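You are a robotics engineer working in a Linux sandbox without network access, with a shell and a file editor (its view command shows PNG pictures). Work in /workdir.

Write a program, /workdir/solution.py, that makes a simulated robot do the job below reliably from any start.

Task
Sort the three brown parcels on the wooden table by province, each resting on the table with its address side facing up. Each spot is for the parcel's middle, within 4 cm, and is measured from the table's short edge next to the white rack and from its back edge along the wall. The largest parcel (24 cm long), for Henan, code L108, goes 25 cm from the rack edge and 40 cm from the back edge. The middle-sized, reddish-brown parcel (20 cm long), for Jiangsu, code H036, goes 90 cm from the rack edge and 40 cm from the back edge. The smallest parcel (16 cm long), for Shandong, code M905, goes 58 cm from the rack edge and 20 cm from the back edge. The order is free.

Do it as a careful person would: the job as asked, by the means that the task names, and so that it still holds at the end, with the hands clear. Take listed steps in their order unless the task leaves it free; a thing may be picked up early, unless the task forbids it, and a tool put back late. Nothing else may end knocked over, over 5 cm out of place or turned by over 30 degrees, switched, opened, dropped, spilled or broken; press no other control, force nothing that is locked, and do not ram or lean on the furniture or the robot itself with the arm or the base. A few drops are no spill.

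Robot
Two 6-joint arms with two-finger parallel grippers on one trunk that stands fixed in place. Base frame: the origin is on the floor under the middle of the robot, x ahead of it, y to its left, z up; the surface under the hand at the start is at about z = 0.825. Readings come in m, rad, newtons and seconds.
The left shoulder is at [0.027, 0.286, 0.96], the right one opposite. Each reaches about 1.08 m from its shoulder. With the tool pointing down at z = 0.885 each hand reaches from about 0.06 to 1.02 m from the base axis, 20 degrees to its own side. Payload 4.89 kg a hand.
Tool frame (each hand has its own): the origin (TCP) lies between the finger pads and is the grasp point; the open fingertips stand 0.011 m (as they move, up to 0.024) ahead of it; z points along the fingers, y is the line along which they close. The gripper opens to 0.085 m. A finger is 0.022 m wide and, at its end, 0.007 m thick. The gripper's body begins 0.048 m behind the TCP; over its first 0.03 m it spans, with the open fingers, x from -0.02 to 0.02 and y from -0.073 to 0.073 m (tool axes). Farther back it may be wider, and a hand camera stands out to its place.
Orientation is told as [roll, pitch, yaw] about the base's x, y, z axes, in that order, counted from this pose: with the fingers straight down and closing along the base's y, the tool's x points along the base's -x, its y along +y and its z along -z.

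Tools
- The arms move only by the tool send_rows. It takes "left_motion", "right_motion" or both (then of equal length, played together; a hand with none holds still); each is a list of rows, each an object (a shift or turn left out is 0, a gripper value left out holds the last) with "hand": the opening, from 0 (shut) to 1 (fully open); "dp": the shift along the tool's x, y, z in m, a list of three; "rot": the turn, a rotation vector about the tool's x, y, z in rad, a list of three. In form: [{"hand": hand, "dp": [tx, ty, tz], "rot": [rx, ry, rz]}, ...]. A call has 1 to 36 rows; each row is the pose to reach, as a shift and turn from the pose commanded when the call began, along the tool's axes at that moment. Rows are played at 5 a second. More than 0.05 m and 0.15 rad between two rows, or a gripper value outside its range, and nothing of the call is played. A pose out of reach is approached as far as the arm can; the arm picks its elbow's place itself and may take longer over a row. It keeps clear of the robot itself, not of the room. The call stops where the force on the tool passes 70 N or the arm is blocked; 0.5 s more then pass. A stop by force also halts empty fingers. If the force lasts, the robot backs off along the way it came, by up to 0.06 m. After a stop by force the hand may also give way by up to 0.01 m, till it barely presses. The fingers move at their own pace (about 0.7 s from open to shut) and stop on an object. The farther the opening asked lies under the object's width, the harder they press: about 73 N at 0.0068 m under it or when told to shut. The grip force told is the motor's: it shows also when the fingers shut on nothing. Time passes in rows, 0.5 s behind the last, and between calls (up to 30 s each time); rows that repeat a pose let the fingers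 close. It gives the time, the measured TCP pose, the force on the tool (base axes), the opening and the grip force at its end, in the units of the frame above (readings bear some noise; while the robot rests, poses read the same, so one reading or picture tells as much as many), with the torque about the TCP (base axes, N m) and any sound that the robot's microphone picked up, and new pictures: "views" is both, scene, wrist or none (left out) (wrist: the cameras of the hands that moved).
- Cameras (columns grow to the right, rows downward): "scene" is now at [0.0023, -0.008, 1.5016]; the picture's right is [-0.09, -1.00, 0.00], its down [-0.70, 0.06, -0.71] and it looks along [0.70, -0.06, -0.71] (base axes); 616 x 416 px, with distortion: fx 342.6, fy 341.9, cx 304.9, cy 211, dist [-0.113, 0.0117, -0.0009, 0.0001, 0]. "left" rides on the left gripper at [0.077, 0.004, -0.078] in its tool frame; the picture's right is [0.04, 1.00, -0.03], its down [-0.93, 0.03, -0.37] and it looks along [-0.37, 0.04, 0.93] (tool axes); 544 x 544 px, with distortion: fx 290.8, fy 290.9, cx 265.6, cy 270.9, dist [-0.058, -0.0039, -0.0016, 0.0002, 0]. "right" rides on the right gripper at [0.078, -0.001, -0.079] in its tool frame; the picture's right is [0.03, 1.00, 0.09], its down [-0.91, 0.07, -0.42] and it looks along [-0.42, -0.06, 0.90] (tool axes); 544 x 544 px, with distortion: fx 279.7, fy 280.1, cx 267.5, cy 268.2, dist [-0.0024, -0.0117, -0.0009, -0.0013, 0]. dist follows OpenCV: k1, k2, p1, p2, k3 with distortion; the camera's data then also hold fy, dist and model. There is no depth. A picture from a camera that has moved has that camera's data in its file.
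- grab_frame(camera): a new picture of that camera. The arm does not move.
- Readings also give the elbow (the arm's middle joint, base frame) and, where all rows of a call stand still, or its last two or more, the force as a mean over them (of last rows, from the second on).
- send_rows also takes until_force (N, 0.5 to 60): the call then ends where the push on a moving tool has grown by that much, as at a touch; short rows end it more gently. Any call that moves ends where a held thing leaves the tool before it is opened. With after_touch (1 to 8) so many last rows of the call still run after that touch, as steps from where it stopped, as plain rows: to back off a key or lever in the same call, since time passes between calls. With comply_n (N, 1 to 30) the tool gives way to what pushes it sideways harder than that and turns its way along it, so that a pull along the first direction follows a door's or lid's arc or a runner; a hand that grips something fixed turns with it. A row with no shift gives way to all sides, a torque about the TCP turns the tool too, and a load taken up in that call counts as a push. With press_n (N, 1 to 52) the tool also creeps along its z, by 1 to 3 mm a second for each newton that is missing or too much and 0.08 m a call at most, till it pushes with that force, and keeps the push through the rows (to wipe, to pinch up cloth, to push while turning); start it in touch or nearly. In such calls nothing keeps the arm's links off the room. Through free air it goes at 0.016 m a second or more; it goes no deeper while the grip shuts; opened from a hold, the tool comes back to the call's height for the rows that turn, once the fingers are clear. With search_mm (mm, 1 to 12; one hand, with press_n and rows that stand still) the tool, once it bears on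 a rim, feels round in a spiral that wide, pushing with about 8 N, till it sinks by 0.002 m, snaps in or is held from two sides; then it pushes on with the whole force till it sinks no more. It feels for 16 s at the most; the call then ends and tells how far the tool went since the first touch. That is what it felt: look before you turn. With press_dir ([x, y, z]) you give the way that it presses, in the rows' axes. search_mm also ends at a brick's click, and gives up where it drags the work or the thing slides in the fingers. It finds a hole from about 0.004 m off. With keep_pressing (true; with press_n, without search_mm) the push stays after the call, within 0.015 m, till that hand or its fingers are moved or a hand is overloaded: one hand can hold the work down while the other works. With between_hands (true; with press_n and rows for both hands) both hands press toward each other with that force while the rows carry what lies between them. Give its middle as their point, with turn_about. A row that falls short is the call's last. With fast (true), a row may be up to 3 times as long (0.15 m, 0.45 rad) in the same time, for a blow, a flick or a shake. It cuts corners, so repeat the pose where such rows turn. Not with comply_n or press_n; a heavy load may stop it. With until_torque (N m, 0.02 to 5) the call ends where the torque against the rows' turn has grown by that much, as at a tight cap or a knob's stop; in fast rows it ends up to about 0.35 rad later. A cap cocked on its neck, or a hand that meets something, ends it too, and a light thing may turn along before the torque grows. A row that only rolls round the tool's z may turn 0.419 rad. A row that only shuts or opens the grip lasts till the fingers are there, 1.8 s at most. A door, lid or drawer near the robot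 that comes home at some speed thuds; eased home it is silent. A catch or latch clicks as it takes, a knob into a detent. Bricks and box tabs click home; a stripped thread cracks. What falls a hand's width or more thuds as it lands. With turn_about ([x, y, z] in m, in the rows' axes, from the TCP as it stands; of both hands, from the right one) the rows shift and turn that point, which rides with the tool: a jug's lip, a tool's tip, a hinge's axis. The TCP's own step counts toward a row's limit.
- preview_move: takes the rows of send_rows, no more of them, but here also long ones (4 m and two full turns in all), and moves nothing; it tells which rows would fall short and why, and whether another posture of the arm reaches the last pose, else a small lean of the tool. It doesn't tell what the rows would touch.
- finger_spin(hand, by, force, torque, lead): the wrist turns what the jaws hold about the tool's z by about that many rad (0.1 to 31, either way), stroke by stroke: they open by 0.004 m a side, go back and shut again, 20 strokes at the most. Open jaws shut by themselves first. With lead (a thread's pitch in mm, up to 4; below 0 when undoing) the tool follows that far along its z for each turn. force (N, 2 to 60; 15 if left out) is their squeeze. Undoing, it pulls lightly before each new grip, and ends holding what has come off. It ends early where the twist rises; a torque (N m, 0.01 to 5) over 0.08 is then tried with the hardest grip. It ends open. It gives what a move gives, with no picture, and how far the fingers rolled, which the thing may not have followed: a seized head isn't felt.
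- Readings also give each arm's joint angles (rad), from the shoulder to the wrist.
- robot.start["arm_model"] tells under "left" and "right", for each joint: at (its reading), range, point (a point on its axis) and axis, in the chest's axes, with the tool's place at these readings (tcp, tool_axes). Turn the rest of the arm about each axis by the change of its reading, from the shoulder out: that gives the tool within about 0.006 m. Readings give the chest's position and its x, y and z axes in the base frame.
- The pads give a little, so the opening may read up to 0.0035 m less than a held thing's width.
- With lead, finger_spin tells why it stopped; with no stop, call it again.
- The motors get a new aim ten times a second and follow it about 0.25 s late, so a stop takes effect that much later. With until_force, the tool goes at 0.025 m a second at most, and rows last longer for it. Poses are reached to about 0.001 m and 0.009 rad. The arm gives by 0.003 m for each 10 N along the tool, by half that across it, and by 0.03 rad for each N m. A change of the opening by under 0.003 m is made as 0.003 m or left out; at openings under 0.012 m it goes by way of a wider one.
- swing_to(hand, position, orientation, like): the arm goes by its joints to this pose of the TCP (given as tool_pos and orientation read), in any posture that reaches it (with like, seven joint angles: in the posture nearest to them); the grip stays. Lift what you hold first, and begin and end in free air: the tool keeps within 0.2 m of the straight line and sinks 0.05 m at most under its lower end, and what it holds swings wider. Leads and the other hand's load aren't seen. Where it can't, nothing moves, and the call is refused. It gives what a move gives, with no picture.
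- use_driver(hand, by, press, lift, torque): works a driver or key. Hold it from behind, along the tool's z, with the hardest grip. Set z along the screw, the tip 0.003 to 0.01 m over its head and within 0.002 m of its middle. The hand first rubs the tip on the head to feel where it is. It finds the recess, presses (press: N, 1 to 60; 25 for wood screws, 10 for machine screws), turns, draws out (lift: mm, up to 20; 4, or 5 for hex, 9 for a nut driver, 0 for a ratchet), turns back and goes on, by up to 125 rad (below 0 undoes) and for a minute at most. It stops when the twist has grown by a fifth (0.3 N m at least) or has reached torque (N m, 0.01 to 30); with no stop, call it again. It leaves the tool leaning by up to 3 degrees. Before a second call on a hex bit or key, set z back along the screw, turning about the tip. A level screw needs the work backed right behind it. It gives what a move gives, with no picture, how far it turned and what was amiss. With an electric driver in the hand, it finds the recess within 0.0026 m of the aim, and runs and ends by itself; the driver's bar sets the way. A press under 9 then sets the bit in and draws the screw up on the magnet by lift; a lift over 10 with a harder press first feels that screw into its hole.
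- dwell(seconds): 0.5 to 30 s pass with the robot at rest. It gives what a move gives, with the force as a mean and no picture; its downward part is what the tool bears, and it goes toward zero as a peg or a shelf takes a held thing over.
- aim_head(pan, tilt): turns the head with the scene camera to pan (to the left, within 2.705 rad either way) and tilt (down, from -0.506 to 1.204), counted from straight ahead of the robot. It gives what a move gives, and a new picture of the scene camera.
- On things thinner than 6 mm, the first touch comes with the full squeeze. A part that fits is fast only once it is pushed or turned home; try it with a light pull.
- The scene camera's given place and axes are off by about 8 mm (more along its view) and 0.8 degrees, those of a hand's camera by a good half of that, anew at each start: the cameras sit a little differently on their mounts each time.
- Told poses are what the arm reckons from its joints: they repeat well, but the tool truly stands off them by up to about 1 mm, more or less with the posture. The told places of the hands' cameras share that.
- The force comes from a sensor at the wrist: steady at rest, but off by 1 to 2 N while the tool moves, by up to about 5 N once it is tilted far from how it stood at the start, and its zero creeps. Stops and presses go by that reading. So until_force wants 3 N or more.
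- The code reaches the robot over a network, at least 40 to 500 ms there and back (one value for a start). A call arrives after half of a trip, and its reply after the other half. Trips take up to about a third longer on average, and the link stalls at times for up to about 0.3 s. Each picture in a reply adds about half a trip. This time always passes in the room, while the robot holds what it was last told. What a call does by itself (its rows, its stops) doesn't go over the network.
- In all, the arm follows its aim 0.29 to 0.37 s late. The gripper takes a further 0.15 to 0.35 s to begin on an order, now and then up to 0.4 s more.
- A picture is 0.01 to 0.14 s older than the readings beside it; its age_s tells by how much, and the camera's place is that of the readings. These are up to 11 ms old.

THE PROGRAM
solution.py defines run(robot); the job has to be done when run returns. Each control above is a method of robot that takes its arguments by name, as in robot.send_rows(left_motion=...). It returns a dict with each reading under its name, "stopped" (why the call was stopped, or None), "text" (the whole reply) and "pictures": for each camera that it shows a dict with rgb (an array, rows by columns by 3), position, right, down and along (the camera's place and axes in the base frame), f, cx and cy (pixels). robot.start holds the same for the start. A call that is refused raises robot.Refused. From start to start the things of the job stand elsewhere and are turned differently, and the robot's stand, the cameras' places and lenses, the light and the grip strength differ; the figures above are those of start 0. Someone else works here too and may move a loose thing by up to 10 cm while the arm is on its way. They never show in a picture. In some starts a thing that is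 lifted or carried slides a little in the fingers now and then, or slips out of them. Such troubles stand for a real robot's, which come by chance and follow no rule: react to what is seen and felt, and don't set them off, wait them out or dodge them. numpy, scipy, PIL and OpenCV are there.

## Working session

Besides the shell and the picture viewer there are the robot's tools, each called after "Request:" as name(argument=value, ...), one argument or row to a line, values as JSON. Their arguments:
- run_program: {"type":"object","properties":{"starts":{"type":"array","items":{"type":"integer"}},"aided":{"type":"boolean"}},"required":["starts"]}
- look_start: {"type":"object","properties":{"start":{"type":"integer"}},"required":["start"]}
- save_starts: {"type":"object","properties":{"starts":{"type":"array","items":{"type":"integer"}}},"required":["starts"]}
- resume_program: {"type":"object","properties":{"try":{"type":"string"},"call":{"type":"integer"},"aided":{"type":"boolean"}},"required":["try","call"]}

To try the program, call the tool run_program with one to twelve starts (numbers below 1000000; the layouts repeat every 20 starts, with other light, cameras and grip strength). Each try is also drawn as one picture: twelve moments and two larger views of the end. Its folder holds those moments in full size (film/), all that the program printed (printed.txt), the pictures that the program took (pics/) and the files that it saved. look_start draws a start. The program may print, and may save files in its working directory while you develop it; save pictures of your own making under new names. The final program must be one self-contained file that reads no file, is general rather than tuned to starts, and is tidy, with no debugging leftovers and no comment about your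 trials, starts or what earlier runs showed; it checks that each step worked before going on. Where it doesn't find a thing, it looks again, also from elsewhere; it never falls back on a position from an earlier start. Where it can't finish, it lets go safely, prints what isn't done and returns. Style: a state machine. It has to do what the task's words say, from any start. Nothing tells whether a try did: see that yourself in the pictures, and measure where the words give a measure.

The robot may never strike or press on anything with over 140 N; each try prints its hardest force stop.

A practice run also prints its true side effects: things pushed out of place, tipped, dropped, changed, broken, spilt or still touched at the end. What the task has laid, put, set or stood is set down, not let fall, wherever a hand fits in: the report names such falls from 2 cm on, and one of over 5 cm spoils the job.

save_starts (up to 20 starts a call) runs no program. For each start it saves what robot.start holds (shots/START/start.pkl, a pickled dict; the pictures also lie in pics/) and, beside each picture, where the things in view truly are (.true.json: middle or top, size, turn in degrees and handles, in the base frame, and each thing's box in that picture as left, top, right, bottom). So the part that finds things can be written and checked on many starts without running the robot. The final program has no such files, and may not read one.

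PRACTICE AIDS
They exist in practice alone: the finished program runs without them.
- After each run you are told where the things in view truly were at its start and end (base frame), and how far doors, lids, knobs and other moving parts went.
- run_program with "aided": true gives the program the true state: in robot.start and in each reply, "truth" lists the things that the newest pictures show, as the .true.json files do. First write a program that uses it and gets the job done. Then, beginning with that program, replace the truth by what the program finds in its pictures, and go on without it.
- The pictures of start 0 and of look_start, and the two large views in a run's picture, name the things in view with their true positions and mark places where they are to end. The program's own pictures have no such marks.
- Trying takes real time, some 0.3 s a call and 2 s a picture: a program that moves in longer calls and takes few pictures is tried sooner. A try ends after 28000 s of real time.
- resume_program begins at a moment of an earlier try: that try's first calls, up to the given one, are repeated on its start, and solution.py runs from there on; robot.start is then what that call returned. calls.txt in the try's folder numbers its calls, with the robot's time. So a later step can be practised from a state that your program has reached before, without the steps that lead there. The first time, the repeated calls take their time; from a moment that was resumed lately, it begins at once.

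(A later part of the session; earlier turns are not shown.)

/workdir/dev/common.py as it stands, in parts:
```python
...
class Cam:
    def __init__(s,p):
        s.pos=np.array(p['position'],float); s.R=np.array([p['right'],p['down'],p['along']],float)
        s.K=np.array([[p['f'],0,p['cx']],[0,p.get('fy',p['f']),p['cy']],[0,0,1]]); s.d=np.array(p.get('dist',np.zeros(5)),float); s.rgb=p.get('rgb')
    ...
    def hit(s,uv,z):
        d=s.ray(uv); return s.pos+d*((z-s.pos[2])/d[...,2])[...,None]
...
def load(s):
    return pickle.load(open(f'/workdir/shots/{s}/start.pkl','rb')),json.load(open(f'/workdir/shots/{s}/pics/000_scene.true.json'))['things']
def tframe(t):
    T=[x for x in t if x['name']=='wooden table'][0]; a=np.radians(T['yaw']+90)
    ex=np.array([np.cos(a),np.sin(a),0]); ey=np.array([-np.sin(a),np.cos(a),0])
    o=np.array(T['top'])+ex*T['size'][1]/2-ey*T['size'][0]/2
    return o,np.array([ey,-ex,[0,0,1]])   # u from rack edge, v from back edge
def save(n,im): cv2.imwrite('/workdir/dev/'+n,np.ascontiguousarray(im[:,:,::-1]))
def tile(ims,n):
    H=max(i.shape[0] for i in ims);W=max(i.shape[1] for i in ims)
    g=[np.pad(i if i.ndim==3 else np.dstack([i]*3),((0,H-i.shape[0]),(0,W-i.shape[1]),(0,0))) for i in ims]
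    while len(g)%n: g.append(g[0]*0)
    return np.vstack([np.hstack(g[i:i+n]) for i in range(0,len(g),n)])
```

```bash
cd /workdir/dev; rm stat.py.txt; cat > p0_head.py <<'EOF'
"""Sort three parcels to their spots on the table by pushing them.

The parcels are wider than the jaws, so they stay on the table, address side up, and are slid
with two open fingers laid against a side face. The job is a state machine (class Sorter):

    PARK -> MEASURE -> SURVEY -> PLAN -> APPROACH -> PUSH -> WITHDRAW -> SURVEY ... -> FINISH

Lengths are in metres and places in the robot's base frame. "Table coordinates" are (u, v):
the distances from the table's rack edge and from its back edge.
"""
from dataclasses import dataclass, replace
from enum import Enum, auto
from itertools import permutations, product

import cv2
import numpy as np
from scipy import ndimage, optimize, sparse
from scipy.sparse.csgraph import dijkstra
from scipy.spatial.transform import Rotation, Slerp

# Each parcel's size (length, width, height) and its spot in table coordinates.
SIZES = {
    "Henan L108": (0.238, 0.161, 0.113),
    "Jiangsu H036": (0.205, 0.139, 0.120),
    "Shandong M905": (0.160, 0.105, 0.075),
}
SPOTS = {
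    "Henan L108": (0.25, 0.40),
    "Jiangsu H036": (0.90, 0.40),
    "Shandong M905": (0.58, 0.20),
}
TOLERANCE = 0.04         # what the task allows
GOOD_ENOUGH = 0.015      # nearer than this to its spot, a parcel is left alone
MAX_SURVEYS = 40

# The room, in table coordinates and heights over the table top.
WALL_V = -0.005
RACK_SIDE_U = (-0.125, -0.06)
RACK_FRONT_V = 0.595
RACK_BAY_Z = (0.07, 0.565)
CLUTTER_HEIGHT = 0.24    # other things on the table count as columns this tall
PLATE_EDGE = (0.17, 0.81)  # front (x) and top (z) of the plate that carries the arms

CELL = 0.01              # step of the push planner's lattice
MAP_CELL = 0.005         # step of the map of other things
MARGIN = 0.012           # least distance kept from loose things and the rack
COMFORT = 0.04           # further distance that is kept where there is room
GAP = 0.015              # between the fingers and a parcel while they go down beside it
MAX_OPENING = 0.085
TOUCH_FORCE = 4.0
JAM_FORCE = 16.0

HANDS = ("left", "right")
UP = np.array([0.0, 0.0, 1.0])
FINGERS_DOWN = np.diag([-1.0, 1.0, -1.0])


def turn(axis, angle):
    return Rotation.from_euler(axis, angle).as_matrix()


def at_height(xy, z):
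    xy = np.asarray(xy, float)
    return np.concatenate([xy, np.broadcast_to(z, xy.shape[:-1])[..., None]], -1)


def plane_axes(yaw):
    """Rows: the x and y axes of a level frame turned by yaw."""
    return np.array([[np.cos(yaw), np.sin(yaw)], [-np.sin(yaw), np.cos(yaw)]])


def box_distance(*excess):
    """Signed distance to a box, from how far a point lies outside it along each axis."""
    outside = np.sqrt(sum(np.maximum(e, 0) ** 2 for e in excess))
    return outside + np.minimum(np.maximum.reduce(np.broadcast_arrays(*excess)), 0)


@dataclass(frozen=True, eq=False)
class Table:
    corner: np.ndarray   # where the rack edge meets the back edge
    yaw: float           # direction of u
    size: np.ndarray     # along u and v
    z: float

    def local(self, points):
        return (points[..., :2] - self.corner) @ plane_axes(self.yaw).T

    def place(self, uv):
        return self.corner + np.asarray(uv) @ plane_axes(self.yaw)

    def beyond_edge(self, points):
        return (np.abs(self.local(points) - self.size / 2) - self.size / 2).max(-1)


@dataclass(frozen=True, eq=False)
class Parcel:
    name: str
    size: np.ndarray
    xy: np.ndarray
    yaw: float           # direction of the long side

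    @property
    def pose(self):
        return np.append(self.xy, self.yaw)

    def excess(self, points):
        """How far points lie outside the footprint, along the length and the width."""
        local = (points[..., :2] - self.xy) @ plane_axes(self.yaw).T
        return np.moveaxis(np.abs(local) - self.size[:2] / 2, -1, 0)

    def differs_from(self, other, shift, angle):
        turned = (self.yaw - other.yaw + np.pi / 2) % np.pi - np.pi / 2
        return np.linalg.norm(self.xy - other.xy) > shift or abs(turned) > angle


def box_corners(poses, size, z):
    """Corners (n, 8, 3) of a box at poses (n, 3): the foot counter-clockwise, then the top."""
    local = np.array([[1, 1], [-1, 1], [-1, -1], [1, -1]]) * size[:2] / 2
    xy = poses[:, None, :2] + np.einsum("ci,ijn->ncj", local, plane_axes(poses[:, 2]))
    return np.concatenate([at_height(xy, z), at_height(xy, z + size[2])], 1)


EOF
cat > p1_see.py <<'EOF'
# ---------------------------------------------------------------------------------- seeing

def sample(image, pixels):
    return ndimage.map_coordinates(image, [pixels[..., 1], pixels[..., 0]], order=1,
                                   mode="nearest")


class View:
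    """An undistorted picture with its camera.

    `pale` is each pixel's share of blue, scaled so that the table's wood is 0 and white or grey
    things are 1. Cardboard lies between the two, whatever the light and the colour cast.
    """

    def __init__(self, picture, mount, robot_balls):
        self.told_axes = np.array([picture[k] for k in ("right", "down", "along")], float)
        self.told_position = np.array(picture["position"], float)
        self.set_mount(mount)
        rgb = self._undistort(picture)
        self.shape = rgb.shape[:2]
        self.usable &= ~self._covered_by(*robot_balls)

        warm, blue = (rgb[..., 0] + rgb[..., 1]) / 2 + 0.5, rgb[..., 2]
        share = blue / warm
        lit = share[warm > 0.5 * np.median(warm)]
        wood = np.median(lit[lit < np.percentile(lit, 4) + 0.15])
        grey = np.median(lit[lit > min(0.75, np.percentile(lit, 95))])
        self.pale = (share - wood) / max(grey - wood, 0.5)
        self.extra_blue = blue - wood * warm
        self.light = warm / np.median(warm[(self.pale < 0.1) & (warm > 5)])
        self.pale[self.light < 0.25] = 1.0

    def _undistort(self, picture, border=30):
        self.focal = np.array([picture["f"], picture.get("fy", picture["f"])])
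        self.centre = np.array([picture["cx"], picture["cy"]]) + border
        lens, ideal = np.diag([*self.focal, 1.0]), np.diag([*self.focal, 1.0])
        lens[:2, 2], ideal[:2, 2] = self.centre - border, self.centre
        rows, cols = picture["rgb"].shape[:2]
        x, y = cv2.initUndistortRectifyMap(
            lens, np.array(picture.get("dist", np.zeros(5)), float), None, ideal,
            (cols + 2 * border, rows + 2 * border), cv2.CV_32FC1)
        self.usable = (x > 1) & (x < cols - 2) & (y > 1) & (y < rows - 2)
        smooth = cv2.GaussianBlur(picture["rgb"].astype(np.float32), (0, 0), 0.7)
        return cv2.remap(smooth, x, y, cv2.INTER_LINEAR)

    def set_mount(self, mount):
        """Correct the told camera pose by a small turn and shift in the camera's own axes."""
        self.axes = Rotation.from_rotvec(mount[:3]).as_matrix() @ self.told_axes
        self.position = self.told_position + mount[3:] @ self.told_axes

    def depth(self, points):
        return (points - self.position) @ self.axes[2]

    def project(self, points):
        seen = (points - self.position) @ self.axes.T
        return seen[..., :2] / np.maximum(seen[..., 2:], 0.01) * self.focal + self.centre

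    def rays(self, pixels):
        return at_height((pixels - self.centre) / self.focal, 1.0) @ self.axes

    def on_plane(self, pixels, z):
        rays = self.rays(pixels)
        return self.position + rays * (z - self.position[2]) / np.minimum(rays[..., 2:], -0.01)

    def pixel_grid(self, step=1):
        return np.stack(np.meshgrid(np.arange(step // 2, self.shape[1], step),
                                    np.arange(step // 2, self.shape[0], step)), -1)

    def _covered_by(self, centres, radii):
        rays = self.rays(self.pixel_grid(4))
        rays /= np.linalg.norm(rays, axis=-1, keepdims=True)
        offsets = centres - self.position
        distance = np.linalg.norm(offsets, axis=1)
        outer = distance > radii + 0.01
        spread = np.arcsin(radii[outer] / distance[outer]) + 0.04
        covered = (rays @ (offsets / distance[:, None])[outer].T > np.cos(spread)).any(-1)
        return cv2.resize(covered.astype(np.uint8), self.shape[::-1]) > 0

    def outline(self, points, grow=0):
        """Mask of the convex body with these corners, widened by so many pixels."""
        mask = np.zeros(self.shape, np.uint8)
        hull = cv2.convexHull(np.round(self.project(points)).astype(np.int32))
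        cv2.fillConvexPoly(mask, hull, 1)
        if grow:
            cv2.polylines(mask, [hull], True, 1, 2 * grow)
        return mask > 0

    def wood_edge(self):
        """Pixels on the border of the largest patch of wood, where the colour changes most."""
        wood = ndimage.binary_opening((cv2.blur(self.pale, (3, 3)) < 0.18) & self.usable,
                                      iterations=2)
        borders, _ = cv2.findContours(wood.astype(np.uint8), cv2.RETR_EXTERNAL,
                                      cv2.CHAIN_APPROX_NONE)
        if not borders:
            return np.empty((0, 2))
        border = max(borders, key=cv2.contourArea)[:, 0].astype(float)
        along = np.roll(border, -5, 0) - np.roll(border, 5, 0)
        outward = along[:, ::-1] * [-1, 1] / (np.linalg.norm(along, axis=1)[:, None] + 1e-9)
        border, outward = border[::3], outward[::3]
        steps = np.arange(-3, 6.01, 0.25)
        across = border[:, None] + steps[:, None] * outward[:, None]
        rise = ndimage.gaussian_filter1d(sample(self.extra_blue, across), 3, axis=1, order=1)
        real = (sample(self.usable.astype(np.float32), across).min(1) > 0.5) & (
            sample(self.pale, across[:, -1]) > 0.28)
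        return (border + steps[rise.argmax(1), None] * outward)[real]


def fit_table(views, z, z_doubt):
    """Fit one rectangle to the table's edges in all views, along with each camera's mounting
    error. Gives the table and the mounts, or None where the edges don't make a table."""
    edges = {name: view.wood_edge() for name, view in views.items()}
    if len(edges["scene"]) < 60:
        return None
    rough = views["scene"].on_plane(edges["scene"], z)[:, :2]
    yaw = min(np.pi / 2 + np.radians(np.arange(-30, 31)), key=lambda a: np.prod(
        np.ptp(np.percentile(rough @ plane_axes(a).T, [3, 97], axis=0), axis=0)))
    low, high = np.percentile(rough @ plane_axes(yaw).T, [3, 97], axis=0)
    guess = np.concatenate([low @ plane_axes(yaw), [yaw], high - low, [z],
                            np.zeros(6 * len(views))])
    mount_doubt = np.array([0.009, 0.009, 0.009, 0.005, 0.005, 0.009])
    doubt = np.concatenate([[0.3] * 5, [z_doubt]] + [
        mount_doubt * (1.0 if name == "scene" else 0.55) for name in views])

    def unpack(x):
        mounts = dict(zip(views, x[6:].reshape(-1, 6)))
        for name, view in views.items():
            view.set_mount(mounts[name])
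        points = np.concatenate([view.on_plane(edges[name], x[5])
                                 for name, view in views.items()])
        return Table(x[:2], x[2], x[3:5], x[5]), mounts, points

    def misfit(x, outlier):
        table, _, points = unpack(x)
        off = table.beyond_edge(points)
        return np.append(off / np.hypot(1, off / outlier) / 0.008, (x - guess) / doubt)

    x = guess
    for outlier in (0.04, 0.012, 0.004):
        x = optimize.least_squares(misfit, x, args=(outlier,), x_scale=0.01, max_nfev=30).x
    table, mounts, points = unpack(x)
    uv = table.local(points)
    support = (np.abs(np.hstack([uv, uv - table.size])) < 0.006).sum(0)
    if support.min() < 12 or np.any(table.size < np.max(list(SPOTS.values()), 0)):
        return None
    return table, mounts


class BoxMatcher:
    """Scores poses of a box by the cardboard that it covers in the views, less the wood.

    Grey pixels (labels, the wall, things in front) count neither way.
    """

    def __init__(self, views, table):
        self.views, self.table, self.evidence = views, table, []
        for view in views:
            ground = view.on_plane(view.pixel_grid(), table.z)
            uv, eye = table.local(ground), table.local(view.position)
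            wall_u = eye[0] + (uv[..., 0] - eye[0]) * eye[1] / np.maximum(eye[1] - uv[..., 1], 1e-3)
            backed = (table.beyond_edge(ground) < 0) | (
                (uv[..., 1] < 0) & (wall_u > RACK_SIDE_U[1]) & (wall_u < table.size[0]))
            weight = np.clip((0.8 - view.pale) / 0.1, 0, 1) * (view.usable & backed)
            top = np.clip((view.pale - 0.24) / 0.10, -1, 1)
            side = np.clip((view.pale - 0.10) / 0.10, -1, 1)
            self.evidence.append(np.stack([top * weight, side * weight, weight]))
        self.ignore([])

    def ignore(self, parcels):
        """Leave out the pixels that these parcels account for."""
        self.sums = []
        for view, evidence in zip(self.views, self.evidence):
            for parcel in parcels:
                corners = box_corners(parcel.pose[None], parcel.size, self.table.z)[0]
                evidence = evidence * ~view.outline(corners, grow=1)
            self.sums.append(np.pad(evidence, ((0, 0), (1, 1), (1, 0))).cumsum(2))

    def score(self, poses, size, layers=(0, 1)):
        """Sum of the evidence over the box's visible faces, taken round their borders."""
        corners = box_corners(poses, size, self.table.z)
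        steps = (np.arange(12)[:, None] + 0.5) / 12
        total = np.zeros(len(poses))

        def along(sums, a, b):
            pixels = a[..., None, :] + steps * (b - a)[..., None, :] + [0.5, 1.0]
            return sample(sums, pixels).mean(-1) * (a - b)[..., 1]

        for view, sums in zip(self.views, self.sums):
            top_sums, side_sums = sums[layers[0]], sums[layers[1]]
            foot, top = np.split(view.project(corners), 2, axis=1)
            next_foot, next_top = np.roll(foot, -1, 1), np.roll(top, -1, 1)
            upright = along(side_sums, foot, top)
            sides = (along(side_sums, foot, next_foot) + np.roll(upright, -1, 1)
                     - along(side_sums, top, next_top) - upright)
            outward = corners[:, :4] - np.roll(corners[:, :4], 1, 1)
            facing = ((view.position - corners[:, :4]) * outward).sum(-1) > 0
            total += (along(top_sums, top, next_top) + sides * facing).sum(1)
        return total

    def agreement(self, parcel):
        """From -1 (only wood shows where the parcel should be) to 1 (only cardboard)."""
        pose = parcel.pose[None]
        return self.score(pose, parcel.size)[0] / (self.score(pose, parcel.size, (2, 2))[0] + 50)

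    def refine(self, parcel):
        moves = np.array(list(product((0, -1, 1), repeat=3))) * [1, 1, 10]
        pose, step = parcel.pose, 0.008
        while step > 0.0004:
            best = self.score(pose + moves * step, parcel.size).argmax()
            pose = pose + moves[best] * step
            step = step if best else step / 2
        return replace(parcel, xy=pose[:2], yaw=pose[2])

    def search(self, name, places):
        """The best pose of this parcel near any of the places."""
        size = np.array(SIZES[name])
        poses = np.concatenate([at_height(places, yaw) for yaw in np.arange(8) * np.pi / 8])
        best = poses[np.argsort(-self.score(poses, size))[:3]]
        found = [self.refine(Parcel(name, size, pose[:2], pose[2])) for pose in best]
        return max(found, key=self.score_of)

    def score_of(self, parcel):
        return self.score(parcel.pose[None], parcel.size)[0]

    def track(self, parcels):
        """Refit each parcel near where it is thought to be. Gives them and their agreements."""
        parcels, agreements = dict(parcels), {}
        for name in parcels:
            self.ignore([other for other in parcels.values() if other.name != name])
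            parcels[name] = self.refine(parcels[name])
            agreements[name] = self.agreement(parcels[name])
        return parcels, agreements


def table_grid(table, step):
    u, v = (np.arange(step / 2, extent, step) for extent in table.size)
    return table.place(np.stack(np.meshgrid(u, v, indexing="ij"), -1))


def find_parcels(views, table):
    """Find three boxes anywhere on the table and tell them apart by their sizes."""
    matcher = BoxMatcher(views, table)
    places, boxes = table_grid(table, 0.03).reshape(-1, 2), []
    for name in SIZES:
        boxes.append(matcher.search(name, places))
        matcher.ignore(boxes)
        places = places[box_distance(*boxes[-1].excess(places)) > 0.04]
    fits = {}
    for box in boxes:
        matcher.ignore([other for other in boxes if other is not box])
        for name in SIZES:
            parcel = matcher.search(name, box.xy[None])
            fits[box, name] = parcel, max(matcher.score_of(parcel), 1.0)
    names = max(permutations(SIZES),
                key=lambda names: np.prod([fits[key][1] for key in zip(boxes, names)]))
    return matcher.track({name: fits[boxes[names.index(name)], name][0] for name in SIZES})


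def label_share(views, table, parcel):
    """The share of a parcel's top that is white."""
    grid = np.array(list(product(np.linspace(-0.45, 0.45, 20), repeat=2))) * parcel.size[:2]
    points = at_height(parcel.xy + grid @ plane_axes(parcel.yaw), table.z + parcel.size[2])
    return max(sample(((view.pale > 0.7) & (view.light > 0.6) & view.usable).astype(np.float32),
                      view.project(points)).mean() for view in views)


def find_clutter(views, table, parcels, witnesses):
    """Map of other things on the table: cells where no view shows bare wood and so many views
    show something that is neither a parcel nor the robot."""
    cells = at_height(table_grid(table, MAP_CELL), table.z)
    bare, strange = np.zeros(cells.shape[:2], bool), np.zeros(cells.shape[:2], int)
    for view in views:
        open_view = view.usable.copy()
        for parcel in parcels.values():
            open_view &= ~view.outline(box_corners(parcel.pose[None], parcel.size + 0.008,
                                                   table.z)[0], grow=3)
        pixels = view.project(cells)
        seen = sample(open_view.astype(np.float32), pixels) > 0.5
        wood = sample(view.pale, pixels) < 0.25
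        bare |= seen & wood
        strange += seen & ~wood
    taken = ~bare & (strange >= witnesses) & (table.beyond_edge(cells) < -0.01)
    return ndimage.binary_opening(taken, np.ones((4, 4)))


EOF
cat > p2_arm.py <<'EOF'
# ------------------------------------------------------------------------ arms and obstacles

def fingertip_reach(opening):
    """How far the fingertips stand ahead of the TCP; they swing forward as the jaws close."""
    return np.sqrt(0.057 ** 2 - (opening / 2 - 0.005) ** 2) - 0.032


def hand_balls(opening):
    """Balls (x, y, z, radius) in the tool frame that cover the gripper and its camera."""
    pad, tip = opening / 2 + 0.0035, fingertip_reach(opening)
    finger = np.array([[0.006, pad, tip - 0.004, 0.006], [-0.006, pad, tip - 0.004, 0.006],
                       [0, pad + 0.003, tip - 0.022, 0.014], [0, pad + 0.01, tip - 0.048, 0.02],
                       [0, 0.054, -0.066, 0.024], [0, 0.04, -0.09, 0.03]])
    body = [[0, 0, -0.085, 0.036], [0, 0, -0.12, 0.046], [0, 0, -0.17, 0.046],
            [0.077, 0, -0.078, 0.018]]
    return np.vstack([finger, finger * [1, -1, 1, 1], body])


class Arm:
    """Where an arm's links lie for a pose of its tool, with the elbow up."""

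    def __init__(self, hand, start):
        model = start["arm_model"][hand]
        base, shoulder, _, elbow, wrist, knuckle, flange = np.array(model["point"])
        hinge = np.array(model["axis"][1])
        self.side = 1 if hand == "left" else -1
        self.base = base + start["chest position"]
        self.upper = np.linalg.norm(np.cross(elbow - shoulder, hinge))
        self.fore = np.linalg.norm(wrist - elbow)
        self.offset = abs((knuckle - base) @ hinge)
        to_tcp = np.array(model["tcp"]) - knuckle
        self.hand_length = abs(to_tcp @ model["axis"][6])
        self.wrist_length = abs((flange - knuckle) @ model["axis"][5])

    def balls(self, tcp, axes, opening=MAX_OPENING):
        """For tool places (n, 3) and axes: centres (n, k, 3) and radii (k) of balls that cover
        the arm, and whether each pose is within reach."""
        axes = np.broadcast_to(axes, (len(tcp), 3, 3))
        head = tcp - self.hand_length * axes[:, :, 2]
        dx, dy, _ = (head - self.base).T
        spread = np.maximum(np.hypot(dx, dy), self.offset)
        bearing = np.arctan2(dy, dx) + self.side * np.arcsin(self.offset / spread)
        ahead = np.stack([np.cos(bearing), np.sin(bearing), 0 * bearing], -1)
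        across = np.cross(UP, ahead)
        inward = -self.side * self.offset * across
        link = np.cross(axes[:, :, 2], across)
        link /= np.linalg.norm(link, axis=1, keepdims=True)
        knuckle = head - self.wrist_length * link
        wrist = knuckle - inward
        span = np.linalg.norm(wrist - self.base, axis=1, keepdims=True)
        line = (wrist - self.base) / span
        part = (span ** 2 + self.upper ** 2 - self.fore ** 2) / (2 * span)
        elbow = self.base + part * line + np.cross(line, across) * np.sqrt(
            np.maximum(self.upper ** 2 - part ** 2, 0))
        reachable = ((span[:, 0] < self.upper + self.fore - 0.006) & (spread > 0.2)
                     & ((axes[:, :, 0] * link).sum(1) < 0.85))

        links = [(head, 0.06), (knuckle, 0.058), (wrist, 0.055), ((wrist + knuckle) / 2, 0.048),
                 (elbow, 0.07), (elbow + inward, 0.078)]
        links += [(wrist + t * (elbow - wrist), 0.05) for t in np.linspace(0.14, 0.84, 6)]
        links += [(self.base + inward + t * (elbow - self.base), 0.064 if t else 0.08)
                  for t in np.linspace(0, 0.85, 6)]
        hand = hand_balls(opening)
        centres = np.concatenate([tcp[:, None] + hand[:, :3] @ axes.transpose(0, 2, 1),
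                                  np.stack([centre for centre, _ in links], 1)], 1)
        return centres, np.append(hand[:, 3], [radius for _, radius in links]), reachable


EOF
cat > h.py <<'EOF'
import glob,time,sys
exec(''.join(open(f).read() for f in sorted(glob.glob('/workdir/dev/p[0-9]_*.py'))))
from common import load,save,tile,tframe,pickle
def mkviews(r,start,mounts=None):
    arms={h:Arm(h,start) for h in HANDS}
    B=[arms[h].balls(np.array([r[h+'_tool_pos']]),turn('xyz',r[h+'_orientation'])@FINGERS_DOWN,min(r[h+'_gripper_width'],.085)) for h in HANDS]
    balls=np.vstack([b[0][0] for b in B]),np.concatenate([b[1] for b in B])
    return {c:View(p,mounts[c] if mounts else np.zeros(6),balls) for c,p in r['pictures'].items()}
def true_table(s):
    o,A=tframe(load(s%20)[1]); return Table(o[:2],np.arctan2(A[0,1],A[0,0]),np.array([1.18,.681]),o[2])
def true_parcels(t):
    out={}
    for x in t:
        if x['name']=='parcel':
            n=min(SIZES,key=lambda n:abs(SIZES[n][0]-max(x['size']))); out[n]=Parcel(n,np.array(SIZES[n]),np.array(x['centre'][:2]),np.radians(x['yaw']+90))
    return {n:out[n] for n in SIZES if n in out}
def paint(v):
    im=cv2.applyColorMap(np.clip(v.pale*200+20,0,255).astype(np.uint8),cv2.COLORMAP_TURBO)[...,::-1].copy(); im[~v.usable]//=2; return im
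EOF
cat > t1.py <<'EOF'
from h import *
ims=[]
for s in range(20):
    d,t=load(s); T=true_table(s); t0=time.time()
    V=mkviews(d,d); r=fit_table(V,0.75,0.03)
    if s in(0,8): ims+=[paint(V['scene']),paint(V['right'])]
    if r is None: print(s,None); continue
    tb,m=r
    print(s,'post',np.round(1000*(tb.place([-.1,.57])-T.place([-.1,.57]))),[np.round(1000*(tb.place(p)-T.place(p))).tolist() for p in SPOTS.values()],np.round(tb.size,3),round(1000*(tb.z-T.z)),round(time.time()-t0,1))
save('v.png',tile(ims,2))
for f in sorted(glob.glob('../runs/005_*/survey.pkl')):
    s=int(f.split('start')[1].split('/')[0]); d,_=load(s); T=true_table(s); r=pickle.load(open(f,'rb'))[0]
    V=mkviews(r,d); z=fit_table(V,0.75,0.03)[0].z; tb,m=fit_table(V,T.z,0.001); t0=time.time()
    P,a=find_parcels(list(V.values()),tb); TP=true_parcels(r['truth'])
    print(s,round(1000*(z-T.z)),[np.round(1000*(tb.place(p)-T.place(p))).tolist() for p in SPOTS.values()],np.round(tb.size,3),'|',*['%d %d %.1f a%.2f l%.2f|'%(*(1000*(P[n].xy-TP[n].xy)),(np.degrees(P[n].yaw-TP[n].yaw)+90)%180-90,a[n],label_share(V.values(),tb,P[n])) for n in SIZES],round(time.time()-t0,1))
EOF
python3 t1.py; python3 -c "
from common import *
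d,t=load(7);c=Cam(d['pictures']['scene']);print(c.hit([[250,290],[400,293]],0.7975))
d,t=load(16);c=Cam(d['pictures']['scene']);print(c.hit([[250,329],[400,329]],0.7975))"
```

```text
0 post [  3. -18.] [[6.0, -19.0], [10.0, -20.0], [8.0, -21.0]] [1.223 0.721] -15 0.2
1 post [-274.  167.] [[-212.0, 123.0], [-87.0, 102.0], [-155.0, 74.0]] [1.012 0.522] 75 0.5
2 post [ 12. -16.] [[14.0, -17.0], [18.0, -16.0], [16.0, -18.0]] [1.211 0.713] -5 0.3
3 None
4 None
5 None
6 post [ 20. -16.] [[22.0, -17.0], [26.0, -17.0], [24.0, -18.0]] [1.213 0.718] -11 0.4
7 None
8 None
9 None
10 None
11 None
12 None
13 post [ 19. -21.] [[17.0, -21.0], [15.0, -20.0], [16.0, -20.0]] [1.222 0.725] -13 0.3
14 None
15 None
16 post [ 11. -18.] [[14.0, -19.0], [19.0, -19.0], [16.0, -21.0]] [1.218 0.718] -16 0.2
17 None
18 None
19 post [ 18. -23.] [[15.0, -21.0], [9.0, -21.0], [12.0, -19.0]] [1.216 0.717] -2 0.4
1 -19 [[12.0, -10.0], [9.0, -10.0], [10.0, -9.0]] [1.203 0.71 ] | 0 -1 -0.2 a0.91 l0.52| -1 0 3.1 a0.77 l0.56| 0 -3 -0.3 a0.82 l0.71| 1.4
13 -24 [[8.0, -13.0], [3.0, -13.0], [5.0, -11.0]] [1.202 0.707] | 0 -3 -1.6 a0.70 l0.47| 5 4 1.3 a0.68 l0.68| -2 3 0.7 a0.81 l0.71| 1.3
14 -15 [[8.0, -7.0], [14.0, -7.0], [11.0, -9.0]] [1.195 0.706] | -2 -2 -0.5 a0.67 l0.42| 8 0 -1.2 a0.67 l0.56| -29 -18 -86.7 a0.80 l0.47| 1.4
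2 -7 [[6.0, -11.0], [7.0, -10.0], [7.0, -11.0]] [1.201 0.704] | 1 -1 2.1 a0.88 l0.45| 1 3 -2.0 a0.61 l0.59| -3 -1 -1.9 a0.79 l0.71| 1.3
3 -12 [[5.0, -3.0], [11.0, -3.0], [8.0, -5.0]] [1.192 0.706] | 1 -2 -1.9 a0.72 l0.50| 14 3 8.5 a0.96 l0.67| -1 -3 -0.5 a0.74 l0.70| 1.4
4 -21 [[19.0, -10.0], [21.0, -10.0], [20.0, -11.0]] [1.197 0.71 ] | 9 -3 3.0 a0.90 l0.46| 6 -6 4.0 a1.00 l0.59| 2 -2 -1.9 a0.81 l0.71| 1.4
5 -20 [[12.0, -7.0], [15.0, -7.0], [14.0, -7.0]] [1.184 0.704] | 3 0 0.9 a0.91 l0.51| 7 -3 -5.7 a0.94 l0.68| 0 -3 -1.8 a0.73 l0.69| 1.4
9 -2 [[17.0, -16.0], [13.0, -16.0], [15.0, -15.0]] [1.203 0.711] | 1 -8 -4.4 a0.90 l0.47| 0 -4 0.6 a0.67 l0.54| -3 -4 -0.6 a0.70 l0.72| 1.4
[[ 0.16726166  0.12265667  0.7975    ]
 [ 0.17093427 -0.18701357  0.7975    ]]
[[ 0.15299397  0.12106395  0.7975    ]
 [ 0.15152657 -0.19660474  0.7975    ]]
```

View /workdir/dev/v.png

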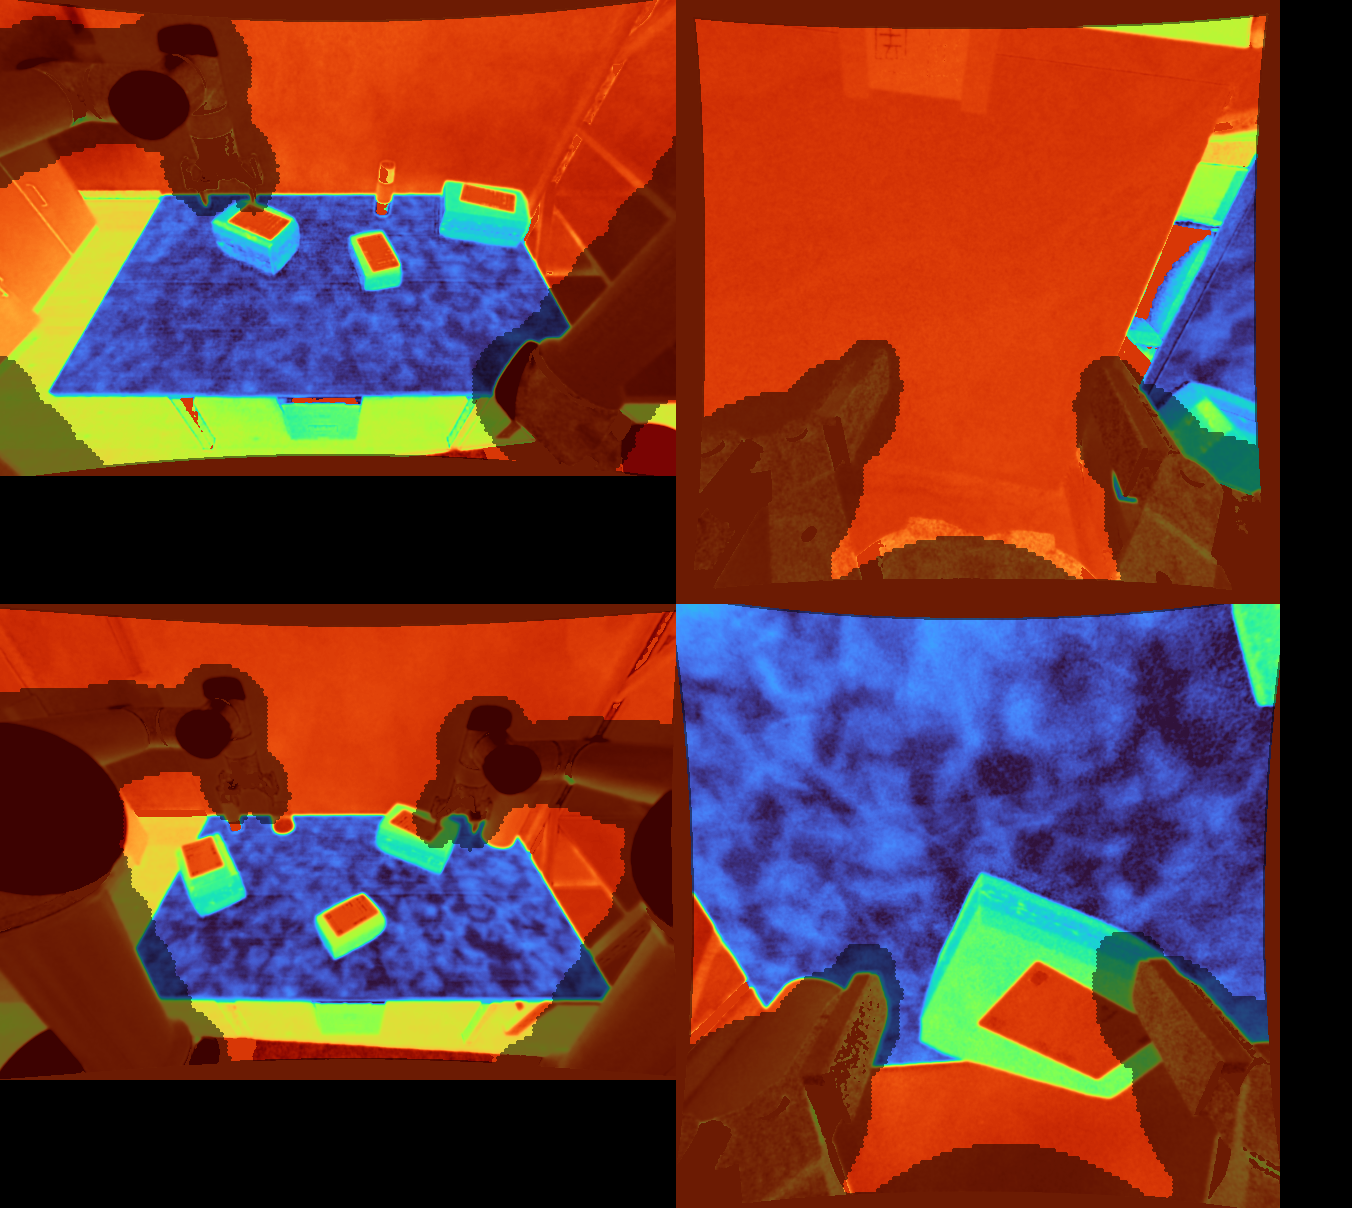

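```bash
cd /workdir/dev; sed -i "s|o=np.array(T\['top'\])+ex\*T\['size'\]\[1\]/2-ey\*T\['size'\]\[0\]/2|o=np.array(T['top'])+ex*0.352-ey*0.601|" common.py; sed -i 's/\[1.18,.681\]/[1.2,.702]/' h.py
sed -i 's/^WALL_V = .*/WALL_V = 0.0/; s/^RACK_SIDE_U = .*/RACK_SIDE_U = (-0.115, -0.05)/; s/^RACK_FRONT_V = .*/RACK_FRONT_V = 0.605/' p0_head.py
cat > t2.py <<'EOF'
from h import *
ims=[]
for s in (1,3):
    d,t=load(s); V=mkviews(d,d)
    for c in ('scene','left'):
        im=paint(V[c]); e=V[c].wood_edge(); print(len(e))
        for p in e: cv2.circle(im,tuple(np.round(p).astype(int)),1,(255,255,255),-1)
        ims.append(im[:476])
r=pickle.load(open('../runs/005_start14/survey.pkl','rb'))[0]; V=mkviews(r,load(14)[0]); tb,m=fit_table(V,true_table(14).z,.001)
P,a=find_parcels(list(V.values()),tb)
for c in ('scene','left'):
    im=paint(V[c])
    for p in P.values():
        q=np.round(V[c].project(box_corners(p.pose[None],p.size,tb.z)[0])).astype(np.int32); cv2.polylines(im,[q[4:],cv2.convexHull(q)],True,(255,255,255))
    ims.append(im[:476])
save('v.png',cv2.resize(tile(ims,2),None,fx=.8,fy=.8,interpolation=cv2.INTER_AREA))
EOF
python3 t2.py
```

```text
289
527
313
300
```

View /workdir/dev/v.png

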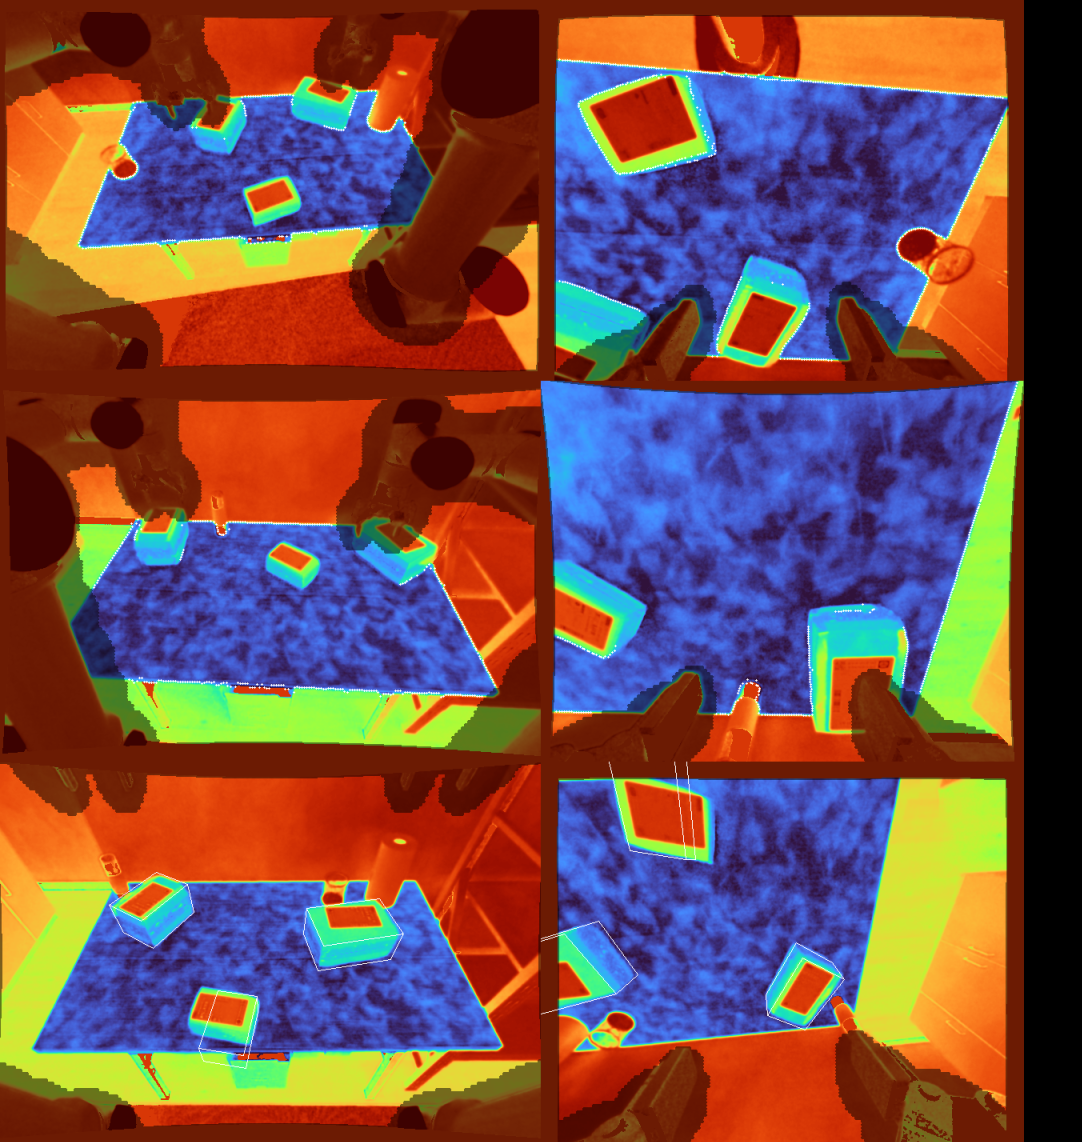

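```bash
cd /workdir/dev; python3 - <<'EOF'
s=open('p1_see.py').read()
s=s.replace('''        border = max(borders, key=cv2.contourArea)[:, 0].astype(float)
''','''        border = max(borders, key=cv2.contourArea)[:, 0].astype(float)
        hull = cv2.convexHull(border.astype(np.float32))
''')
s=s.replace('''        border, outward = border[::3], outward[::3]
''','''        outer = [i for i in range(0, len(border), 3)
                 if cv2.pointPolygonTest(hull, tuple(border[i]), True) < 12]
        border, outward = border[outer], outward[outer]
''')
s=s.replace("return np.append(off / np.hypot(1, off / outlier) / 0.008, (x - guess) / doubt)","return np.append(0.5 * off / np.hypot(outlier, off), (x - guess) / doubt)")
a=s.index('class BoxMatcher'); b=s.index('def find_clutter')
s=s[:a]+'''class BoxMatcher:
    """Scores poses of a labelled box by how well its faces match the views' colours."""

    SIDE, TOP, LABEL, ROUGH_TOP, SEEN = range(5)

    def __init__(self, views, table):
        self.views, self.table = views, table
        self.evidence = [self._evidence(view) for view in views]
        self.ignore([])

    def _evidence(self, view):
        """For each kind of face, how much each pixel speaks for (+) or against (-) it."""
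        table = self.table
        ground = view.on_plane(view.pixel_grid(), table.z)
        uv, eye = table.local(ground), table.local(view.position)
        wall_u = eye[0] + (uv[..., 0] - eye[0]) * eye[1] / np.maximum(eye[1] - uv[..., 1], 1e-3)
        # The floor has the colour of cardboard, so only the table and the wall serve as backdrop.
        seen = view.usable & ((table.beyond_edge(ground) < 0) | (
            (uv[..., 1] < 0) & (wall_u > RACK_SIDE_U[1]) & (wall_u < table.size[0])))
        grey = np.clip((view.pale - 0.65) / 0.15, 0, 1)
        side = (1 - grey) * np.clip((view.pale - 0.10) / 0.10, -1, 1) - 0.5 * grey
        top = (1 - grey) * np.clip((view.pale - 0.24) / 0.10, -1, 1) - 0.5 * grey
        layers = [side, top, 2 * grey - 1 - top, top + grey, np.ones_like(grey)]
        return np.stack(layers) * seen

    def ignore(self, parcels):
        """Leave out the pixels that these parcels account for."""
        self.sums = []
        for view, evidence in zip(self.views, self.evidence):
            for parcel in parcels:
                evidence = evidence * ~view.outline(parcel.corners(self.table.z), grow=1)
            self.sums.append(np.pad(evidence, ((0, 0), (1, 1), (1, 0))).cumsum(2))

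    def _sum_over(self, faces, layer):
        """Evidence within the faces (..., 4, 3) that turn toward a camera. The rows of the
        evidence are summed up already, so that it is enough to go round each face's border."""
        normal = np.cross(faces[..., 1, :] - faces[..., 0, :], faces[..., 2, :] - faces[..., 1, :])
        steps = (np.arange(12)[:, None] + 0.5) / 12
        total = np.zeros(faces.shape[:-2])
        for view, sums in zip(self.views, self.sums):
            shown = (((view.position - faces[..., 0, :]) * normal).sum(-1) > 0) & (
                view.depth(faces).min(-1) > 0.03)
            corners = view.project(faces[shown])
            edges = np.roll(corners, -1, -2) - corners
            pixels = corners[..., None, :] + steps * edges[..., None, :] + [0.5, 1.0]
            total[shown] -= (sample(sums[layer], pixels).mean(-1) * edges[..., 1]).sum(-1)
        return total

    def _box_sum(self, poses, size, side, top):
        corners = box_corners(poses, size, self.table.z)
        sides = corners[:, [[0, 1, 5, 4], [1, 2, 6, 5], [2, 3, 7, 6], [3, 0, 4, 7]]]
        return self._sum_over(sides, side).sum(1) + self._sum_over(corners[:, 4:], top)

    def _scores(self, poses, labels, size):
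        local = labels[:, [[2, 3], [0, 3], [0, 1], [2, 1]]]
        faces = at_height(placed(local, poses), self.table.z + size[2])
        return self._box_sum(poses, size, self.SIDE, self.TOP) + self._sum_over(faces, self.LABEL)

    def score(self, parcel):
        return self._scores(parcel.pose[None], parcel.label[None], parcel.size)[0]

    def agreement(self, parcel):
        """From -1 (only wood shows where the parcel should be) to 1 (all of it matches)."""
        area = self._box_sum(parcel.pose[None], parcel.size, self.SEEN, self.SEEN)[0]
        return self.score(parcel) / (area + 100)

    def refine(self, parcel):
        """Climb to the best pose and label outline near the given ones."""
        moves = np.diag([1.0, 1, 10, 1, 1, 1, 1])
        box_alone = np.hstack([plane_axes(parcel.yaw), np.zeros((2, 1)), -np.eye(2), -np.eye(2)])
        moves = np.vstack([np.zeros(7), moves, -moves, box_alone, -box_alone])
        half = parcel.size[:2] / 2
        x, step = np.append(parcel.pose, parcel.label), 0.008
        while step > 0.0004:
            trials = x + moves * step
            trials[:, 3:] = np.clip(trials[:, 3:], np.append(-half, [0, 0]), np.append([0, 0], half))
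            best = self._scores(trials[:, :3], trials[:, 3:], parcel.size).argmax()
            x, step = trials[best], step if best else step / 2
        return replace(parcel, xy=x[:2], yaw=x[2], label=x[3:])

    def search(self, name, places):
        """The best pose of this parcel near any of the places."""
        size, found = np.array(SIZES[name]), []
        label = np.append(-size[:2], size[:2]) / 3
        for yaw in np.arange(6) * np.pi / 6:
            rough = self._box_sum(at_height(places, yaw), size, self.SIDE, self.ROUGH_TOP)
            found.append(self.refine(Parcel(name, size, places[rough.argmax()], yaw, label)))
        return max(found, key=self.score)

    def track(self, parcels):
        """Refit each parcel near where it is thought to be. Gives them and their agreements."""
        parcels, agreements = dict(parcels), {}
        for name in parcels:
            self.ignore([other for other in parcels.values() if other.name != name])
            parcels[name] = self.refine(parcels[name])
            agreements[name] = self.agreement(parcels[name])
        return parcels, agreements


def table_grid(table, step):
    u, v = (np.arange(step / 2, extent, step) for extent in table.size)
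    return table.place(np.stack(np.meshgrid(u, v, indexing="ij"), -1))


def find_parcels(views, table):
    """Find three boxes anywhere on the table and tell them apart by their sizes."""
    matcher = BoxMatcher(views, table)
    places, boxes = table_grid(table, 0.025).reshape(-1, 2), []
    for name in SIZES:
        boxes.append(matcher.search(name, places))
        matcher.ignore(boxes)
        places = places[box_distance(*boxes[-1].excess(places)) > 0.04]
    fits = {}
    for box in boxes:
        matcher.ignore([other for other in boxes if other is not box])
        for name in SIZES:
            parcel = matcher.search(name, box.xy[None])
            fits[box, name] = parcel, max(matcher.score(parcel), 1.0)
    order = max(permutations(boxes),
                key=lambda order: np.prod([fits[key][1] for key in zip(order, SIZES)]))
    return matcher.track({name: fits[box, name][0] for box, name in zip(order, SIZES)})


'''+s[b:]
s=s.replace('''            open_view &= ~view.outline(box_corners(parcel.pose[None], parcel.size + 0.008,
                                                   table.z)[0], grow=3)''','''            open_view &= ~view.outline(parcel.corners(table.z, grow=0.008), grow=3)''')
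open('p1_see.py','w').write(s)
s=open('p0_head.py').read()
s=s.replace('''    yaw: float           # direction of the long side
''','''    yaw: float           # direction of the long side
    label: np.ndarray    # two opposite corners of the label, along the length and the width
''')
s=s.replace('''    def excess(self''','''    @property
    def label_is_up(self):
        return np.prod((self.label[2:] - self.label[:2]) / self.size[:2]) > 0.2

    def corners(self, z, grow=0.0):
        return box_corners(self.pose[None], self.size + grow, z)[0]

    def excess(self''')
a=s.index('def box_corners')
s=s[:a]+'''def placed(local, poses):
    """Points (n, k, 2) given in level frames (x, y, yaw), in the base frame."""
    return poses[:, None, :2] + local @ plane_axes(poses[:, 2]).transpose(2, 0, 1)


def box_corners(poses, size, z):
    """Corners (n, 8, 3) of a box at poses (n, 3): the foot counter-clockwise, then the top."""
    xy = placed(np.array([[1, 1], [-1, 1], [-1, -1], [1, -1]]) * size[:2] / 2, poses)
    return np.concatenate([at_height(xy, z), at_height(xy, z + size[2])], 1)


'''
open('p0_head.py','w').write(s)
s=open('h.py').read().replace("np.radians(x['yaw']+90))","np.radians(x['yaw']+90),np.append(-np.array(SIZES[n][:2]),SIZES[n][:2])/3)")
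open('h.py','w').write(s)
s=open('t1.py').read().replace("a%.2f l%.2f|","a%.2f %s|").replace("label_share(V.values(),tb,P[n])","np.round(P[n].label*1000).astype(int)").replace("[np.round(1000*(tb.place(p)-T.place(p))).tolist() for p in SPOTS.values()]","[round(1000*np.linalg.norm(tb.place(p)-T.place(p))) for p in SPOTS.values()]")
open('t1.py','w').write(s)
EOF
python3 t1.py
```

```text
0 post [-7. -6.] [9, 8, 10] [1.223 0.721] -15 0.2
1 post [ 32. -18.] [34, 32, 33] [1.24  0.738] -16 0.1
2 post [-0. -5.] [7, 8, 8] [1.211 0.713] -5 0.2
3 post [-3.  1.] [1, 6, 4] [1.206 0.715] -8 0.1
4 post [ 34. -17.] [40, 43, 42] [1.242 0.739] -24 0.1
5 post [-26.  12.] [24, 19, 21] [1.169 0.697] 10 0.2
6 post [33. -6.] [36, 41, 39] [1.206 0.74 ] -14 0.2
7 post [-8.  6.] [11, 14, 13] [1.193 0.707] 9 0.1
8 post [-29.  21.] [34, 31, 32] [1.166 0.691] 22 0.1
9 post [-5. -2.] [7, 11, 9] [1.19  0.705] 11 0.1
10 post [-9.  2.] [12, 17, 15] [1.195 0.705] 3 0.1
11 post [ 28. -23.] [38, 39, 39] [1.241 0.737] -27 0.1
12 post [ 13. -10.] [18, 20, 20] [1.225 0.73 ] -8 0.1
13 post [ 28. -16.] [31, 28, 29] [1.241 0.737] -24 0.1
14 post [-18.  14.] [20, 16, 16] [1.184 0.701] 7 0.1
15 post [-10.  13.] [20, 24, 23] [1.174 0.695] 9 0.1
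16 post [-0. -7.] [9, 11, 11] [1.218 0.718] -16 0.2
17 post [17. -1.] [19, 23, 21] [1.223 0.725] -10 0.2
18 post [11.  4.] [15, 23, 19] [1.214 0.726] -12 0.2
19 post [  7. -11.] [11, 10, 8] [1.216 0.717] -3 0.1
1 -19 [2, 3, 3] [1.203 0.711] | 4 -1 -3.6 a0.84 [-84 -54  67  41]| 0 0 2.0 a0.80 [-57 -43  91  46]| -1 -2 4.5 a0.82 [-58 -35  71  40]| 2.7
13 -24 [3, 8, 5] [1.202 0.707] | 1 -4 -3.1 a0.70 [-88 -48  72  42]| 5 4 1.0 a0.62 [-58 -70  90  55]| -3 4 2.0 a0.84 [-59 -35  71  44]| 3.0
14 -14 [5, 4, 2] [1.195 0.706] | -4 -1 -1.2 a0.68 [-79 -60  70  33]| 9 -1 1.8 a0.71 [-49 -38  98  50]| 0 0 3.3 a0.77 [-56 -31  70  45]| 2.9
2 -7 [6, 5, 5] [1.201 0.704] | -5 -2 -3.5 a0.82 [-87 -58  69  34]| 0 3 -1.5 a0.65 [-62 -37  88  53]| -3 -1 2.3 a0.82 [-58 -34  71  42]| 2.9
3 -12 [10, 8, 7] [1.192 0.706] | -1 -3 -3.8 a0.69 [-78 -45  70  40]| -2 -1 -5.1 a0.84 [-59 -43  73  46]| -1 -3 2.4 a0.78 [-53 -32  73  44]| 2.9
4 -21 [7, 9, 8] [1.197 0.71 ] | 6 -5 -5.1 a0.83 [-66 -37  88  58]| 13 -4 -2.1 a0.95 [-68 -42  95  50]| 2 -2 -0.8 a0.77 [-76 -46  55  30]| 3.0
5 -20 [4, 5, 4] [1.184 0.704] | 2 -1 -4.3 a0.82 [-78 -57  66  36]| 1 -2 -1.0 a0.82 [-63 -38  95  47]| 0 -2 -0.6 a0.72 [-69 -44  59  31]| 2.9
9 -2 [7, 6, 5] [1.203 0.711] | 1 -8 -5.3 a0.86 [-80 -56  72  37]| -1 -4 0.2 a0.70 [-60 -41  90  49]| -3 -4 1.3 a0.71 [-58 -33  72  38]| 2.8
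```

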